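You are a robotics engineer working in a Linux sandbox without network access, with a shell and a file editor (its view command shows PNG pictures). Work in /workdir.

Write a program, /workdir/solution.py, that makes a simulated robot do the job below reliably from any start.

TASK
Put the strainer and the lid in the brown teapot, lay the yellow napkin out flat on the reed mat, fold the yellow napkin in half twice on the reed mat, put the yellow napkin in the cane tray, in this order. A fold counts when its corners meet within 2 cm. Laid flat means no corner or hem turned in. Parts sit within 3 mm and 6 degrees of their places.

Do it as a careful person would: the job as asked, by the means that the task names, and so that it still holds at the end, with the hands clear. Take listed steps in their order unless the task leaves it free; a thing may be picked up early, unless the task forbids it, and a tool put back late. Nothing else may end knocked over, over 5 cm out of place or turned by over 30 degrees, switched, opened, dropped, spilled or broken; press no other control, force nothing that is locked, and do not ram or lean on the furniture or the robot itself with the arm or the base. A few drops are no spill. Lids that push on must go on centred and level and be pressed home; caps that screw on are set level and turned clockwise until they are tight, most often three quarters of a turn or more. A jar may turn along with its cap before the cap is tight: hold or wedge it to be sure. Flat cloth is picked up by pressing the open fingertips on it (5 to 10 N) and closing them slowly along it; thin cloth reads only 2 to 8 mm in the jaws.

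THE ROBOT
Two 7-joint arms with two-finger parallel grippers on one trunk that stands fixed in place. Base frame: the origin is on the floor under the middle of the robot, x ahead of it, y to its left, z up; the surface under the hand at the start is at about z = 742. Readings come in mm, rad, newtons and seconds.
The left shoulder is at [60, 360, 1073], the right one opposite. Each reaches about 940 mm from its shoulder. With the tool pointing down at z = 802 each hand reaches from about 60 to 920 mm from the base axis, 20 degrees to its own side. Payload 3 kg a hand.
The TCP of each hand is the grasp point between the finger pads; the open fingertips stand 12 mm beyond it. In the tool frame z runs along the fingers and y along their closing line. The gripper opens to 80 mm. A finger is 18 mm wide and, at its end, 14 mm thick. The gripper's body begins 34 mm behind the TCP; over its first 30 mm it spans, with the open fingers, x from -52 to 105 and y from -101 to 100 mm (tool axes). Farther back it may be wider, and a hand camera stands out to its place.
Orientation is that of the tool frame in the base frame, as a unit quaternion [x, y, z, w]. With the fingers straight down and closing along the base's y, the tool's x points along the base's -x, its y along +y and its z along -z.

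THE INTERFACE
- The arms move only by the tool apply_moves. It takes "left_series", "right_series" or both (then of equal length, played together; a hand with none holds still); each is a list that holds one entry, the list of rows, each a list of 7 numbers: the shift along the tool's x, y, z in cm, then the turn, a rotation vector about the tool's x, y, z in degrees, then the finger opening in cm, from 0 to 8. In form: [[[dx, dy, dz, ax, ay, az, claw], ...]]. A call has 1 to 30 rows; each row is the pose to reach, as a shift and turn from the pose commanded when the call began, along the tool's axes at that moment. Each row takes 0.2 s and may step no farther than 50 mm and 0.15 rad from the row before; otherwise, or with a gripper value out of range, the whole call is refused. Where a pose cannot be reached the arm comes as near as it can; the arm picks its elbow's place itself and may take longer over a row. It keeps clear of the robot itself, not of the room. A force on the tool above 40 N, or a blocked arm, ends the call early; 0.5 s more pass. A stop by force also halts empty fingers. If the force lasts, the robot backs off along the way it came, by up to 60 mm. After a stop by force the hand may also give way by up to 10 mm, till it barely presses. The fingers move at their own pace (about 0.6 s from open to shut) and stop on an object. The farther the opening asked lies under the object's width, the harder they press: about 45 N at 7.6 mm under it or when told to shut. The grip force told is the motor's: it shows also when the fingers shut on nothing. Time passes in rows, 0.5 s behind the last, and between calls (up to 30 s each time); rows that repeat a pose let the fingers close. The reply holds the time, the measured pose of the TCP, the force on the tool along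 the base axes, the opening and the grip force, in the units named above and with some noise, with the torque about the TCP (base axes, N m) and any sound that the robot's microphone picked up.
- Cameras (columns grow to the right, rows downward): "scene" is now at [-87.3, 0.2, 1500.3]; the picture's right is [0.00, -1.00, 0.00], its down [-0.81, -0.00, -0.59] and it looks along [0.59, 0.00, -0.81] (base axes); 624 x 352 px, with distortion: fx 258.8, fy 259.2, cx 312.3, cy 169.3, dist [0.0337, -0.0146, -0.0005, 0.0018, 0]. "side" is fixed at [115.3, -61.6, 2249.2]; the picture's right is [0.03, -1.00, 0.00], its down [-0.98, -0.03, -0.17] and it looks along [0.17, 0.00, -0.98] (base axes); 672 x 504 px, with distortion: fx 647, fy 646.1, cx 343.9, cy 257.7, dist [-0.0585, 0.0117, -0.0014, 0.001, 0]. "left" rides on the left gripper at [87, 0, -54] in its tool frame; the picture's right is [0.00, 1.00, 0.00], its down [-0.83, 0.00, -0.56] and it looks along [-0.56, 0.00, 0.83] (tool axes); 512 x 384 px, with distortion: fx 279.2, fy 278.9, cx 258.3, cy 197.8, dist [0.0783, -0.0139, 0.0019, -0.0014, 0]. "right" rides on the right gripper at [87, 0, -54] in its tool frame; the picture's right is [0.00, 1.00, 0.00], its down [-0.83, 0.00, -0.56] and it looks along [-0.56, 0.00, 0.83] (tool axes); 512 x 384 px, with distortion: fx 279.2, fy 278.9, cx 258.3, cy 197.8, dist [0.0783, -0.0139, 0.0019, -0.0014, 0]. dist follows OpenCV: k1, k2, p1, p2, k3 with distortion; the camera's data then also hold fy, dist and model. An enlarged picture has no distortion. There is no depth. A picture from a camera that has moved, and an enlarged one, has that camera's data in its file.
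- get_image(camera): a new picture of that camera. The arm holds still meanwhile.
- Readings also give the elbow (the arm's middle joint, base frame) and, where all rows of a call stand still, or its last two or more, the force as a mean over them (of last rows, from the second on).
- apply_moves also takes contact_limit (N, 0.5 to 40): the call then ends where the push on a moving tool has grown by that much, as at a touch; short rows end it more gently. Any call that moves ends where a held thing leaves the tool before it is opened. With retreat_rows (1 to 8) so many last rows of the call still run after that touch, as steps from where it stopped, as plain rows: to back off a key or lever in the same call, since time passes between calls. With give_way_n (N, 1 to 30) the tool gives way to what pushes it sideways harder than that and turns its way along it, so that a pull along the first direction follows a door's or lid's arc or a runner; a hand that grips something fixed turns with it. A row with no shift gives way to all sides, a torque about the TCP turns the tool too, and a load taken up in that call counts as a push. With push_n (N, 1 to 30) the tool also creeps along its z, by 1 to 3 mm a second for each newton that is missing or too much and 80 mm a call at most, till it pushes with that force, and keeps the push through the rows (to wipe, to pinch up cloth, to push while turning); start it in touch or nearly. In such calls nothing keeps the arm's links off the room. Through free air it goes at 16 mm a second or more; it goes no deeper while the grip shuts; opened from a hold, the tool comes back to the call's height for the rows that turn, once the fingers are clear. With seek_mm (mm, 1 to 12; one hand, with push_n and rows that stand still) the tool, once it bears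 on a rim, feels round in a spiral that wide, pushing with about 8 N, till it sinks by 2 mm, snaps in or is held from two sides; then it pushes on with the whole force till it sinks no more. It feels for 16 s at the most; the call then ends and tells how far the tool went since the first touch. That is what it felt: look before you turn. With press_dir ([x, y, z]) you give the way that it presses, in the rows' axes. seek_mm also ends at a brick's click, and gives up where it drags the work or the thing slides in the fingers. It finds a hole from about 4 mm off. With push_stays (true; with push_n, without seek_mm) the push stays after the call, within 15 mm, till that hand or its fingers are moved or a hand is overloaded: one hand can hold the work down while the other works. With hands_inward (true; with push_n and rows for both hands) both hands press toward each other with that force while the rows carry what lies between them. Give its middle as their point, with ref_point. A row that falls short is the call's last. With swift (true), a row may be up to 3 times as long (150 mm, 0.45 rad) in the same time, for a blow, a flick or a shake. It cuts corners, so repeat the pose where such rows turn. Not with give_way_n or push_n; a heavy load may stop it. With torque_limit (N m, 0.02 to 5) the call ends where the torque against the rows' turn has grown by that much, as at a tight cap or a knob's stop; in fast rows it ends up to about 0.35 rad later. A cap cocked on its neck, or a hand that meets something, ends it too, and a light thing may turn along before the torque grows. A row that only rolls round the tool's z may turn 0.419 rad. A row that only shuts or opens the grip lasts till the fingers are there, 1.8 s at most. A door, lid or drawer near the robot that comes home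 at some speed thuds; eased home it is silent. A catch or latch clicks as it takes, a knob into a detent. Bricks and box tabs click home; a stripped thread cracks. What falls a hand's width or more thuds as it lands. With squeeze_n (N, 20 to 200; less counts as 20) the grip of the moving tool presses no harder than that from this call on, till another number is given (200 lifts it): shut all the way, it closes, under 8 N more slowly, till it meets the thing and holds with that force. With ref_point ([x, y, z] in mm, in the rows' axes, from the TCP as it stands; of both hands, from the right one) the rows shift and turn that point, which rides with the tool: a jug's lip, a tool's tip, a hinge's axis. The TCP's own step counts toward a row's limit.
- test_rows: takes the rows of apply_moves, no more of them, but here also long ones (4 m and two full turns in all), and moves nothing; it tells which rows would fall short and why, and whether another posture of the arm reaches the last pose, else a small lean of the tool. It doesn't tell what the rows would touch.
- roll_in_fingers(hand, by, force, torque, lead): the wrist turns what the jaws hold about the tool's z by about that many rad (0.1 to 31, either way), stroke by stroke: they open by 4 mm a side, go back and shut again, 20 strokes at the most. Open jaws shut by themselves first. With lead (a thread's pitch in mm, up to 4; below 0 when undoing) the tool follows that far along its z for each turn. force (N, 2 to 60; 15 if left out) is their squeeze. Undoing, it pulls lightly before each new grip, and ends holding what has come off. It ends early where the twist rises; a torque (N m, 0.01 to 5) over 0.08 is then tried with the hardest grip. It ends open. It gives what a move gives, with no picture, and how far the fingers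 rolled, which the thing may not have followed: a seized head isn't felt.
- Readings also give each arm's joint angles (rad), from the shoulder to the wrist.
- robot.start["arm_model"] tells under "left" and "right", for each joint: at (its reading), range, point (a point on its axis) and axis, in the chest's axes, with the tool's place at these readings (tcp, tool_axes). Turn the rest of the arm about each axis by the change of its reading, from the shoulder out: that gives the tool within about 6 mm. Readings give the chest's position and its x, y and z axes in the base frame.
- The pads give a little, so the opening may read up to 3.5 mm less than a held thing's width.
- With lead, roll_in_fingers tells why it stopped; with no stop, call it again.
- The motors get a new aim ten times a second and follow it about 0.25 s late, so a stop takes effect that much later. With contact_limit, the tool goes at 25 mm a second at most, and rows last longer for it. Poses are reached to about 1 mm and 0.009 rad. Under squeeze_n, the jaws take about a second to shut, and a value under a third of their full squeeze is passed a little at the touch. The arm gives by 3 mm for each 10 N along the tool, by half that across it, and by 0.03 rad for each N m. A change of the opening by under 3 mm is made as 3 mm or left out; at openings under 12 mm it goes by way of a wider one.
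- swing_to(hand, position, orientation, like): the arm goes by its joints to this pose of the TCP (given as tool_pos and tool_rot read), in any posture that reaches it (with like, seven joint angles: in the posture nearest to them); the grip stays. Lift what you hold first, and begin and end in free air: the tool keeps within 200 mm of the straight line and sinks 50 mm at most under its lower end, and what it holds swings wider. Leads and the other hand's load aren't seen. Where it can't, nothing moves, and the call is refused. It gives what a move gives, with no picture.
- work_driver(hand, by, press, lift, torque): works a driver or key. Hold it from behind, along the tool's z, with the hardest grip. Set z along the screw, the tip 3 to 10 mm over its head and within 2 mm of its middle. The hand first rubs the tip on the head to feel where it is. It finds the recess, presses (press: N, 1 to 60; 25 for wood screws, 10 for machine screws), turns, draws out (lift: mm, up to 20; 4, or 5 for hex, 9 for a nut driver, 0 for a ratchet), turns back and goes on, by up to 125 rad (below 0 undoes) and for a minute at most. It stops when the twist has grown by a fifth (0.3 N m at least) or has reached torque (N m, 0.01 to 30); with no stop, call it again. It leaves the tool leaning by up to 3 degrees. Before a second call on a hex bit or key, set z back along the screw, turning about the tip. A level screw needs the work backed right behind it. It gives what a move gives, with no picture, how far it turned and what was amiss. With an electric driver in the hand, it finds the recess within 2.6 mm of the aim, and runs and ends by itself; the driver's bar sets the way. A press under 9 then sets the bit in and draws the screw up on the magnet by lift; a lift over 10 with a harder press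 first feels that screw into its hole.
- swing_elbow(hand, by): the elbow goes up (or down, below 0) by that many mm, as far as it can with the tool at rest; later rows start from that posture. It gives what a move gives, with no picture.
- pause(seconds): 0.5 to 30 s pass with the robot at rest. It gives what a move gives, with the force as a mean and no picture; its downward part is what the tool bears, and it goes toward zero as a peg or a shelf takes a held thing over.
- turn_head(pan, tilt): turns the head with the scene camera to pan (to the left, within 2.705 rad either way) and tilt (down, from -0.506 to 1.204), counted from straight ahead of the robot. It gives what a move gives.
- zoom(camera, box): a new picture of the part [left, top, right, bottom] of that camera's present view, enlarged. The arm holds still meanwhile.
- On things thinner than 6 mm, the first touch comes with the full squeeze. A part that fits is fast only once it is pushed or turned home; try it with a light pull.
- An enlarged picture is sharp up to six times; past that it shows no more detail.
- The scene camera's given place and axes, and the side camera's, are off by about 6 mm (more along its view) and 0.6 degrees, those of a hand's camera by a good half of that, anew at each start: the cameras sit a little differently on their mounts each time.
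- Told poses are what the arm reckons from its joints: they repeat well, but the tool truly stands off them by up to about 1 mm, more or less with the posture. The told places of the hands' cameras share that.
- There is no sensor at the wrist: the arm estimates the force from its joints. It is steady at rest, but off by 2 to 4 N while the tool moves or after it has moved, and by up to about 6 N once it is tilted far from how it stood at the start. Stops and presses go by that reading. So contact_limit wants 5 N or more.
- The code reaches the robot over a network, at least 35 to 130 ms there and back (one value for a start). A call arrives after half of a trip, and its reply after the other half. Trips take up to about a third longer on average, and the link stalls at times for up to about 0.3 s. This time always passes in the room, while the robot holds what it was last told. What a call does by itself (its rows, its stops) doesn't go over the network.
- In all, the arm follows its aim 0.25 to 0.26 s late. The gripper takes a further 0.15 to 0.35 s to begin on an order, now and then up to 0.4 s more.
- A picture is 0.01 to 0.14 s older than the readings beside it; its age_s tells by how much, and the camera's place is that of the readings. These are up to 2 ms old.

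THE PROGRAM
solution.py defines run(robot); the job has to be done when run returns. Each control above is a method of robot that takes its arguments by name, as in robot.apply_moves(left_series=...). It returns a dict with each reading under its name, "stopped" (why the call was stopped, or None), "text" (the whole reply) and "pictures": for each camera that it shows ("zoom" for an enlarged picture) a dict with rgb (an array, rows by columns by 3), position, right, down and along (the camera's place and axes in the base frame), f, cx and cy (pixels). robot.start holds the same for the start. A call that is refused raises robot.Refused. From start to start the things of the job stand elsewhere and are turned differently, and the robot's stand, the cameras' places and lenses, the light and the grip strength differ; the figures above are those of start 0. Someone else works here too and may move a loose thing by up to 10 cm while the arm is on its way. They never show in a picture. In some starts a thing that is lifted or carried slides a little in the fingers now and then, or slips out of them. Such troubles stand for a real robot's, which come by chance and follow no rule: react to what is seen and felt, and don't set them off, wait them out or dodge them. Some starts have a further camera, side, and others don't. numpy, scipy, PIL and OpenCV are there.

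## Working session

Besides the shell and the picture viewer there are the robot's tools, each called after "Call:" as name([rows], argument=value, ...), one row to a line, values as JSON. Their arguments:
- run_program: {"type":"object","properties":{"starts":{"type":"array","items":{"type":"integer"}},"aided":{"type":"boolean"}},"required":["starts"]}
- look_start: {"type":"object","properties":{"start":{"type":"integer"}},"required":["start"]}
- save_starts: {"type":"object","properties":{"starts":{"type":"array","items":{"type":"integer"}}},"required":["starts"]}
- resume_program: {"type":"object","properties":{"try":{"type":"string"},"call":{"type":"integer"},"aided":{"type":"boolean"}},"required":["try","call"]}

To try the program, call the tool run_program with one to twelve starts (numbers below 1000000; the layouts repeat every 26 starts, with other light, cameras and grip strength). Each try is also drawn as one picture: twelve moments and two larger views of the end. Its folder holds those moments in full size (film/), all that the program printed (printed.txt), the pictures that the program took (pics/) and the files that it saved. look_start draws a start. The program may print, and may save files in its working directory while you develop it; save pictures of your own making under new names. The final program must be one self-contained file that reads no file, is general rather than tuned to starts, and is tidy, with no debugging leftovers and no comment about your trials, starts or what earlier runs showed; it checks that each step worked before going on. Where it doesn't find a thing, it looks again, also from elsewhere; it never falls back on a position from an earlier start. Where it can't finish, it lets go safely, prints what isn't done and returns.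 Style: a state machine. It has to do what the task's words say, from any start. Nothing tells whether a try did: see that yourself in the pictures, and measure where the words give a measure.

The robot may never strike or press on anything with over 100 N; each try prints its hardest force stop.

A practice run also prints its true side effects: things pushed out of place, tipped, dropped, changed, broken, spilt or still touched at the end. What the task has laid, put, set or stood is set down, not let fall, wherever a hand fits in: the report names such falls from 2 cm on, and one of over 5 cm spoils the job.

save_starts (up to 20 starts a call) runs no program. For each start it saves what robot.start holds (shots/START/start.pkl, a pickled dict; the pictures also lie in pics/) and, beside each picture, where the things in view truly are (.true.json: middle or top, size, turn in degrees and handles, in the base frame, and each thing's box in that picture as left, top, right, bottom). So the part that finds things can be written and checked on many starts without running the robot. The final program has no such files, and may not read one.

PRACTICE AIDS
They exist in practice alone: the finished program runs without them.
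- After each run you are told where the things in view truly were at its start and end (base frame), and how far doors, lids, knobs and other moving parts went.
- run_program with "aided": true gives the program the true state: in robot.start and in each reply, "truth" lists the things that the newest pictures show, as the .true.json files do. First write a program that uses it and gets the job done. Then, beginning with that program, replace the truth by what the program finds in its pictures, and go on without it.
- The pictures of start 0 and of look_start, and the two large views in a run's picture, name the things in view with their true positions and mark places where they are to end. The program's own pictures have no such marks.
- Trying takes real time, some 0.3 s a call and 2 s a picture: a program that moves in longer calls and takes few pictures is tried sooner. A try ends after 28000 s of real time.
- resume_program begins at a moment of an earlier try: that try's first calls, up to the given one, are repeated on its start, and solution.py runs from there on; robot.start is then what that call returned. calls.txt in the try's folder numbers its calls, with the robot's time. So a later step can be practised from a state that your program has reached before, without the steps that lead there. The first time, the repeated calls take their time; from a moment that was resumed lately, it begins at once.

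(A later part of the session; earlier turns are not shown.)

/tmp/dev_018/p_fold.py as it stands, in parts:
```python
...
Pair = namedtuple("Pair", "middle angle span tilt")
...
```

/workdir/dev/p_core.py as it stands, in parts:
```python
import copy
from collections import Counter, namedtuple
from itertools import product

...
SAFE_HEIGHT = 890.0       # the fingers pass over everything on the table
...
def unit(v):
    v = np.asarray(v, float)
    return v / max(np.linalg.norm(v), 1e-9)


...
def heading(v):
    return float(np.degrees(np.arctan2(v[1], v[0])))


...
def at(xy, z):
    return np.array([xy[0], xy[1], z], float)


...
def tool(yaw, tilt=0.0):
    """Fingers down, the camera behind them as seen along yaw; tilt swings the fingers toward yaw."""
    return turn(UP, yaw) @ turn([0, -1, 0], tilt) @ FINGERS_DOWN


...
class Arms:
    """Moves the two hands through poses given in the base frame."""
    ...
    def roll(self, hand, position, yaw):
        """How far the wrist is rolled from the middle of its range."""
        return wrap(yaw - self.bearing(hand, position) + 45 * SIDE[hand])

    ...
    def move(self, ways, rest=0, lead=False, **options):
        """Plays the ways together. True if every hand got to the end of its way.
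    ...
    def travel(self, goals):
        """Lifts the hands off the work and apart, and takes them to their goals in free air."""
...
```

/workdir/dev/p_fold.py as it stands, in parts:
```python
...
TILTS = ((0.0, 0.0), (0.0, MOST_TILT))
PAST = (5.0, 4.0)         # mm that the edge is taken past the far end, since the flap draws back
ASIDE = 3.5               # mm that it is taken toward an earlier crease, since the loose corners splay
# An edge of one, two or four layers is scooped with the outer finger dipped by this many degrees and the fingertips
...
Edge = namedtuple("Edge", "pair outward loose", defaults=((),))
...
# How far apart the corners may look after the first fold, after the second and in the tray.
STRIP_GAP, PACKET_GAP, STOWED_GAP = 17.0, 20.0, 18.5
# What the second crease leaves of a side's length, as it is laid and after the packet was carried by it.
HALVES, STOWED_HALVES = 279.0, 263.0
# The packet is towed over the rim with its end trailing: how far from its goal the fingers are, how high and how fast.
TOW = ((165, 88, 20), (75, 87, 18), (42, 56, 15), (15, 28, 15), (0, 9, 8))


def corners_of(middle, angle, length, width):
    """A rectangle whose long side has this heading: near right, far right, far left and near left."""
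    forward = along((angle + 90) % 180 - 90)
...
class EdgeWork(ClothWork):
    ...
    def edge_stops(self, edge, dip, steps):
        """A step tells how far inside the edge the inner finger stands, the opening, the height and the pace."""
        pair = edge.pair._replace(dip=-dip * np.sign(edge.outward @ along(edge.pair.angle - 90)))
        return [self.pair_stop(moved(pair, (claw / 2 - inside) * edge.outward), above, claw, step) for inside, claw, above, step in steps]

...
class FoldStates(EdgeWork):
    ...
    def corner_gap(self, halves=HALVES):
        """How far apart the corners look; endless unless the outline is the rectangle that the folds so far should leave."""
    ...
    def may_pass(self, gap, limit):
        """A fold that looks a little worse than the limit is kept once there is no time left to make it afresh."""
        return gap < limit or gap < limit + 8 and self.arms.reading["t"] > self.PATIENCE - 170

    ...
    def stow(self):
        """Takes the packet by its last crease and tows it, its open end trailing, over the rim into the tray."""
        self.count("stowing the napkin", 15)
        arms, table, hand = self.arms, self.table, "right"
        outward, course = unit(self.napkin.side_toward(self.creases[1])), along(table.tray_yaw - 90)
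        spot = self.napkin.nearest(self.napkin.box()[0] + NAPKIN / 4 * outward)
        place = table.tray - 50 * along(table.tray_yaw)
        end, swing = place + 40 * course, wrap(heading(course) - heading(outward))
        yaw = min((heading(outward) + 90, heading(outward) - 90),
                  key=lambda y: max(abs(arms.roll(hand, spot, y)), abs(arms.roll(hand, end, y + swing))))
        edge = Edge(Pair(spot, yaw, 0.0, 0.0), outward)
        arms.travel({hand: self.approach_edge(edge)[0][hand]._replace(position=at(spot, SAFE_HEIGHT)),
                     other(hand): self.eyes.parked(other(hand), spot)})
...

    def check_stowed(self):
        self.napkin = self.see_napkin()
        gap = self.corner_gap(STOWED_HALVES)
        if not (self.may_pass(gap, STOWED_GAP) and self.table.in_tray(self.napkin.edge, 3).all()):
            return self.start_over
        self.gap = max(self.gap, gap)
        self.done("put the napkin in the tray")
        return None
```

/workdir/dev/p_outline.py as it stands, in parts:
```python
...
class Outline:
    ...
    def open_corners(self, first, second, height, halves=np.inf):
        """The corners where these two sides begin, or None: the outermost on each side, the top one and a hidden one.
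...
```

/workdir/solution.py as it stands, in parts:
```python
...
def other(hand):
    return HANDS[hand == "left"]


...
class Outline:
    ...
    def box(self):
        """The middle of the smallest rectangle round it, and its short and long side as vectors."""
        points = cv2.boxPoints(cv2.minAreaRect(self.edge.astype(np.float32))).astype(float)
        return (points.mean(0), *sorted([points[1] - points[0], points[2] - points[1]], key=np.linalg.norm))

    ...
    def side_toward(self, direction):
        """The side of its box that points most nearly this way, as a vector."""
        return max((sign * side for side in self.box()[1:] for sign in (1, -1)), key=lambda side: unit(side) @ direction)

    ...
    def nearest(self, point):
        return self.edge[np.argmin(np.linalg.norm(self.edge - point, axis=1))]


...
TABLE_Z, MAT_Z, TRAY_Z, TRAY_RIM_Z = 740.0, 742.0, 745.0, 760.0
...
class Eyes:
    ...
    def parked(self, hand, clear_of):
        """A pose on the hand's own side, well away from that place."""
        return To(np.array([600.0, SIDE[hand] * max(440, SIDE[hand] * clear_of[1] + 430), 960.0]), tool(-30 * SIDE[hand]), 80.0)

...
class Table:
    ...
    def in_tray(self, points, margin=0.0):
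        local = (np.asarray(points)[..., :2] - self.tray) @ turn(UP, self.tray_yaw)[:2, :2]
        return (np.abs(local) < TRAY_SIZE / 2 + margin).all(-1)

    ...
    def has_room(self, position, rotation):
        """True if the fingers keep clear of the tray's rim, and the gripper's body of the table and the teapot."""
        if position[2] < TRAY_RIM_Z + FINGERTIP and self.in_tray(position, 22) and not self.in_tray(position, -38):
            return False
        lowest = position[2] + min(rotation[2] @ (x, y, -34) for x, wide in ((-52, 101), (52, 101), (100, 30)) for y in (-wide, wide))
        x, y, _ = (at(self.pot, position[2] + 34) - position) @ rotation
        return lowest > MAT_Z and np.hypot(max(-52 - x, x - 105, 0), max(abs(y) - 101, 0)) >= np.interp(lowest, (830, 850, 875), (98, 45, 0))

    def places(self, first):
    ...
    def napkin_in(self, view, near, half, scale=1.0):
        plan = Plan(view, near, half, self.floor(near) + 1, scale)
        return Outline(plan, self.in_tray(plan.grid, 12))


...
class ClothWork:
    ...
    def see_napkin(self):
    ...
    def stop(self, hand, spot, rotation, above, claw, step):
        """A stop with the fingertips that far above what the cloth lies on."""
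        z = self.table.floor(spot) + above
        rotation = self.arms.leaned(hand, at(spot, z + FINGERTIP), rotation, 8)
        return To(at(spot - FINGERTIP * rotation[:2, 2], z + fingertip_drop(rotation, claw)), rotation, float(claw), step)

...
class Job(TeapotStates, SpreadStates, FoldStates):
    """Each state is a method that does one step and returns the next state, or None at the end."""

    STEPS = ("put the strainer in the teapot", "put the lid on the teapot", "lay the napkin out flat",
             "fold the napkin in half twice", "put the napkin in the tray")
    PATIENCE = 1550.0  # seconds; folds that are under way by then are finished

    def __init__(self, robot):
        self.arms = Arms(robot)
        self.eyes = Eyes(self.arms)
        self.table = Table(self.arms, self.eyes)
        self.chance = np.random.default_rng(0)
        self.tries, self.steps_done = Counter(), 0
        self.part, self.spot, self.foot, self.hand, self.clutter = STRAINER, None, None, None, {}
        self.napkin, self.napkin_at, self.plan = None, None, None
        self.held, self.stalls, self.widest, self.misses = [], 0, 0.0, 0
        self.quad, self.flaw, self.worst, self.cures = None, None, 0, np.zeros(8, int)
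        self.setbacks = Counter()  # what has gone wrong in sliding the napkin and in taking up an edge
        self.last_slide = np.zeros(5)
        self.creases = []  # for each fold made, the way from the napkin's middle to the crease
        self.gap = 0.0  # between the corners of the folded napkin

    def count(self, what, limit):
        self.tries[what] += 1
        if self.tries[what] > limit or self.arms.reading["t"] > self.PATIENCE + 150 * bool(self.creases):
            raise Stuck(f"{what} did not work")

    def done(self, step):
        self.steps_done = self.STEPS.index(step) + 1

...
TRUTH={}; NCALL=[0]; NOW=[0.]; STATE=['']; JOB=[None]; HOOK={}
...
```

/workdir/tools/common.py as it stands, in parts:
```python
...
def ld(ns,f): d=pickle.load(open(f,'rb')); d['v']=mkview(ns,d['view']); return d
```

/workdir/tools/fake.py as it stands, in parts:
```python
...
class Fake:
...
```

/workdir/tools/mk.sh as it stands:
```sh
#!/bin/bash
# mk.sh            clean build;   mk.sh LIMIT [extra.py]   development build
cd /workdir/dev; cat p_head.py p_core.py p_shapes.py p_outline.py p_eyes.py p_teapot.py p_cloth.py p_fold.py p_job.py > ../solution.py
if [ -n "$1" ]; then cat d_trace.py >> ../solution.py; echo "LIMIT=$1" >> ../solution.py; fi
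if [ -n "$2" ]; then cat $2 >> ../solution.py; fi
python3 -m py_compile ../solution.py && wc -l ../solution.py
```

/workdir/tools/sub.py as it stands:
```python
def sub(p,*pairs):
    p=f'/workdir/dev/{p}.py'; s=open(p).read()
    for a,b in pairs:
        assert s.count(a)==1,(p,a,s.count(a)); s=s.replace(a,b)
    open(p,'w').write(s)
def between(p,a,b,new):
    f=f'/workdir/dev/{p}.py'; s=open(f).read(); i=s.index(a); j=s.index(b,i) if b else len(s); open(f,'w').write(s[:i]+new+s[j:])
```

```bash
cd /workdir; python3 - <<'E'
import sys; sys.path.insert(0,'tools')
from sub import *
sub('p_core',('import copy\n','import copy\nimport time\n'))
sub('p_eyes',('''        x, y, _ = (at(self.pot, position[2] + 34) - position) @ rotation
        return lowest > MAT_Z and np.hypot(max(-52 - x, x - 105, 0), max(abs(y) - 101, 0)) >= np.interp(lowest, (830, 850, 875), (98, 45, 0))
''','''        return lowest > MAT_Z and self.pot_distance(position, rotation) >= np.interp(lowest, (830, 850, 875), (98, 45, 0))

    def pot_distance(self, position, rotation):
        """From the gripper's body to the teapot's axis."""
        x, y, _ = (at(self.pot, position[2] + 34) - position) @ rotation
        return np.hypot(max(-52 - x, x - 105, 0), max(abs(y) - 101, 0))
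'''))
sub('p_fold',
('PAST = (5.0, 4.0) ','PAST = (5.0, 3.0) '),
('ASIDE = 3.5 ','ASIDE = 3.0 '),
('17.0, 20.0, 18.5','15.0, 20.0, 19.0'),
('''(15, 28, 15), (0, 9, 8))
''','''(15, 28, 15), (0, 9, 8))
# The top layer is dressed, for the first and the second time, if it ends this far short of the others.
SHORTFALLS = (5.0, 14.0)
POT_ROOM = 60.0           # mm that the gripper keeps from the teapot's axis on a side without spout or handle
'''),
('self.arms.reading["t"] > self.PATIENCE - 170','self.time_left() < 650'),
('''        self.count("stowing the napkin", 15)
''','''        self.count("stowing the napkin", 15)
        del self.tries["dressing"]
'''))
s=open('dev/p_fold.py').read(); s=s[:s.index('    def check_stowed(self):')]+'''    def dressing_ways(self, hand):
        """One finger pins the crease while the other strokes the slack out; then both brush the top layer toward its end."""
        sides = [self.napkin.side_toward(crease) for crease in self.creases]
        corner, (aside, back) = self.napkin.box()[0] - sum(sides) / 2, map(unit, sides)
        crease, spot = self.napkin.nearest(corner + sides[1] + 30 * aside), corner + 40 * back + 72 * aside
        stroking, brushing = (min((yaw, yaw + 180), key=lambda y: abs(self.arms.roll(hand, spot, y)))
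                              for yaw in (heading(back) + 90, heading(back)))
        steps = [(22, 4, 36, 45), (22, 4, 14, 14)] + 3 * [(22, 4, -1, 4)]
        steps += [(18 + claw, claw, -1, 9) for claw in (*np.linspace(4, 78, 12), 78)] + [(96, 78, 36, 12)]
        stroke = [stop[hand] for stop in self.edge_stops(Edge(Pair(crease, stroking, 0.0, 0.0), back), 2.2, steps)]
        brush = [self.stop(hand, spot - way * back, tool(brushing), low + above, 66, step) for low in (6.2, 5.2)
                 for way, above, step in ((0, 28, 45), (0, 10, 14), (0, 0, 4), (0, 0, 4), (12, 0, 5), (12, 0, 5), (12, 28, 10))]
        return stroke, brush

    def dress(self):
        """Towing leaves slack at the crease, and the top layer that much short."""
        self.tries["dressing"] += 1
        arms, hand = self.arms, "right"
        for way in self.dressing_ways(hand):
            if all(self.table.pot_distance(*stop[:2]) > POT_ROOM for stop in way) \\
                    and arms.travel({hand: way[0]._replace(position=at(way[0].position, SAFE_HEIGHT))}):
                arms.move({hand: way}, lead=True)
        return self.check_stowed

    def top_shortfall(self):
        sides = [self.napkin.side_toward(crease) for crease in self.creases]
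        _, outermost, top, _ = self.napkin.open_corners(*sides, 9)
        return (top - outermost) @ unit(sides[1])

    def check_stowed(self):
        self.napkin, dressed = self.see_napkin(), self.tries["dressing"]
        gap = self.corner_gap(HALVES if dressed else STOWED_HALVES)
        if gap > 34 or not self.table.in_tray(self.napkin.edge, 3).all():
            return self.start_over
        if dressed < len(SHORTFALLS) and self.top_shortfall() > SHORTFALLS[dressed] and self.time_left() > -self.OVERTIME:
            return self.dress
        if not self.may_pass(gap, STOWED_GAP):
            return self.start_over
        self.gap = max(self.gap, gap)
        self.done("put the napkin in the tray")
        return None
'''
open('dev/p_fold.py','w').write(s)
sub('p_job',
('    PATIENCE = 1550.0  # seconds; folds that are under way by then are finished\n','    PATIENCE, OVERTIME = 2800.0, 480.0  # seconds by the computer\'s clock; the overtime is for folds that are under way\n'),
('''        self.arms = Arms(robot)
''','''        self.began = time.monotonic()
        self.arms = Arms(robot)
'''),
('''    def count(self, what, limit):''','''    def time_left(self):
        return self.began + self.PATIENCE - time.monotonic()

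    def count(self, what, limit):'''),
('self.arms.reading["t"] > self.PATIENCE + 150 * bool(self.creases)','self.time_left() < -self.OVERTIME * bool(self.creases)'))
E
tools/mk.sh 360; cat > /tmp/sm.py <<'E'
import sys; sys.path.insert(0,'/workdir/tools')
from common import *
import os,traceback
from fake import Fake
ns={}; os.makedirs('/tmp/fk_start243',exist_ok=True); os.chdir('/tmp/fk_start243'); open('log.txt','w')
exec(compile(open('/workdir/solution.py').read(),'solution.py','exec'),ns)
for f in ('1063/v0141','174/v0110','212/v0111','228/v0141'):
    f1=glob.glob('/workdir/runs/087_start'+f+'*napkin.pkl')[0]; d=ld(ns,f1); j=ns['Job'](ns['Spy'](Fake(9,[f1]))); ns['JOB'][0]=j; t=j.table; ns['NOW'][0]=0
    t.mat,t.tray,t.pot,t.tray_yaw=d['mat'],d['tray'],d['pot'],d['tray_yaw']
    j.napkin=o=t.napkin_in(d['v'],d['c'],280); j.see_napkin=lambda:o; j.napkin_at=o.middle; j.creases=list(d['creases'])
    print([(round(min(t.pot_distance(*s[:2]) for s in w)),round(ns['yaw_of'](w[0].rotation)),round(min(s.position[2] for s in w),1)) for w in j.dressing_ways('right')])
    st=j.check_stowed
    while st and st.__name__!='spread': print(' ',st.__name__,round(ns['NOW'][0]),end=';'); st=st()
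    print(j.steps_done)
E
python3 /tmp/sm.py 2>&1 | tail -30; python3 tools/smoke.py turn_strip,peel,check_fold '087_start241/v*_check_fold_' 2>&1 | tail -9; grep -n "def trace" -A22 dev/p_core.py; tools/mk.sh
```

```text
1947 ../solution.py
[(76, 2, np.float64(756.3)), (70, 92, np.float64(762.2))]
  check_stowed 0;The corners look 18 mm apart.
  dress 0;  check_stowed 20;The corners look 18 mm apart.
  dress 20;  check_stowed 40;The corners look 18 mm apart.
5
[(74, 0, np.float64(756.3)), (67, 90, np.float64(762.2))]
  check_stowed 0;The corners look 20 mm apart.
  dress 0;  check_stowed 20;The corners look 20 mm apart.
  dress 20;  check_stowed 40;The corners look 20 mm apart.
  start_over 40;2
[(71, 0, np.float64(756.3)), (65, 90, np.float64(762.2))]
  check_stowed 0;The corners look 34 mm apart.
  start_over 0;2
[(73, 3, np.float64(756.3)), (67, 93, np.float64(762.2))]
  check_stowed 0;The corners look 18 mm apart.
  dress 0;  check_stowed 20;The corners look 18 mm apart.
  dress 20;  check_stowed 40;The corners look 18 mm apart.
5
    for goal, place, plan in self.strip_places(middle):
                             ~~~~~~~~~~~~~~~~~^^^^^^^^
  File "solution.py", line 1621, in strip_places
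    options += [(goal, place, self.plan_fold(place + corners)) for place in self.places_on_mat(corners.max(0))]
                              ~~~~~~~~~~~~~~^^^^^^^^^^^^^^^^^
  File "solution.py", line 1557, in plan_fold
    insets = np.add(INSETS[folds], (0, 3 * min(self.setbacks["missed"], 2)))
                    ~~~~~~^^^^^^^
IndexError: tuple index out of range
151:    def trace(self, ways):
152-        """Cuts the ways of the hands into rows of equal number."""
153-        now = {h: To(*self.aim[h], self.claw[h]) for h in ways}
154-        poses = {h: [] for h in ways}
155-        for k in range(max(map(len, ways.values()))):
156-            ends, count = {}, 1
157-            for h, way in ways.items():
158-                goal = To(*(old if new is None else new for old, new in zip(now[h], way[min(k, len(way) - 1)])))
159-                ends[h] = self.unwound(h, *now[h][:2]), self.unwound(h, *goal[:2])
160-                change = ends[h][1] - ends[h][0]
161-                count = max(count, int(np.ceil(np.linalg.norm(change[:3]) / goal.step)),
162-                            int(np.ceil((abs(change[3]) + np.linalg.norm(change[4:])) / 8.4)))
163-                now[h] = goal
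164-            for h in ways:
165-                for v in np.linspace(*ends[h], count + 1)[1:]:
166-                    lean = Rotation.from_rotvec([v[4], v[5], 0], degrees=True).as_matrix()
167-                    poses[h].append((v[:3], turn(UP, v[3]) @ lean @ FINGERS_DOWN, now[h].claw))
168-        return poses
169-
170-    def move(self, ways, rest=0, lead=False, **options):
171-        """Plays the ways together. True if every hand got to the end of its way.
172-
173-        The fingers answer later than the arm; with lead they get their orders a row early.
1832 ../solution.py
```

```bash
cd /workdir; python3 - <<'E'
import sys; sys.path.insert(0,'tools')
from sub import *
sub('p_fold',('''            if all(self.table.pot_distance(*stop[:2]) > POT_ROOM for stop in way) \\
                    and arms.travel({hand: way[0]._replace(position=at(way[0].position, SAFE_HEIGHT))}):
''','''            if all(self.table.pot_distance(*stop[:2]) > POT_ROOM for stop in way):
                arms.travel({hand: way[0]._replace(position=at(way[0].position, SAFE_HEIGHT)),
                             other(hand): self.eyes.parked(other(hand), way[0].position[:2])})
'''))
sub('p_job',('2800.0, 480.0','3000.0, 450.0'))
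E
tools/mk.sh 360; timeout 60 python3 /tmp/sm.py 2>&1 | tail -4; f=$(ls runs/087_start241/v*_check_fold_napkin.pkl | head -1 | sed 's/runs.//; s/napkin.pkl//'); timeout 60 python3 tools/smoke.py turn_strip,peel,check_fold "$f" 2>&1 | tail -3; tools/mk.sh; grep -c "TRUTH\|pickle\|open(" solution.py; python3 -m pyflakes solution.py 2>&1 | head -3; cp -r dev dev_bak_u2
```

```text
1948 ../solution.py
  check_stowed 0;The corners look 18 mm apart.
  dress 0;  check_stowed 20;The corners look 18 mm apart.
  dress 20;  check_stowed 40;The corners look 18 mm apart.
5
The corners look 10 mm apart.
087_start241/v0069_check_fold_napkin.pkl 0.5 turn_strip>check_fold peel>spread check_fold>turn_strip
1833 ../solution.py
0
python3.13: No module named pyflakes
```

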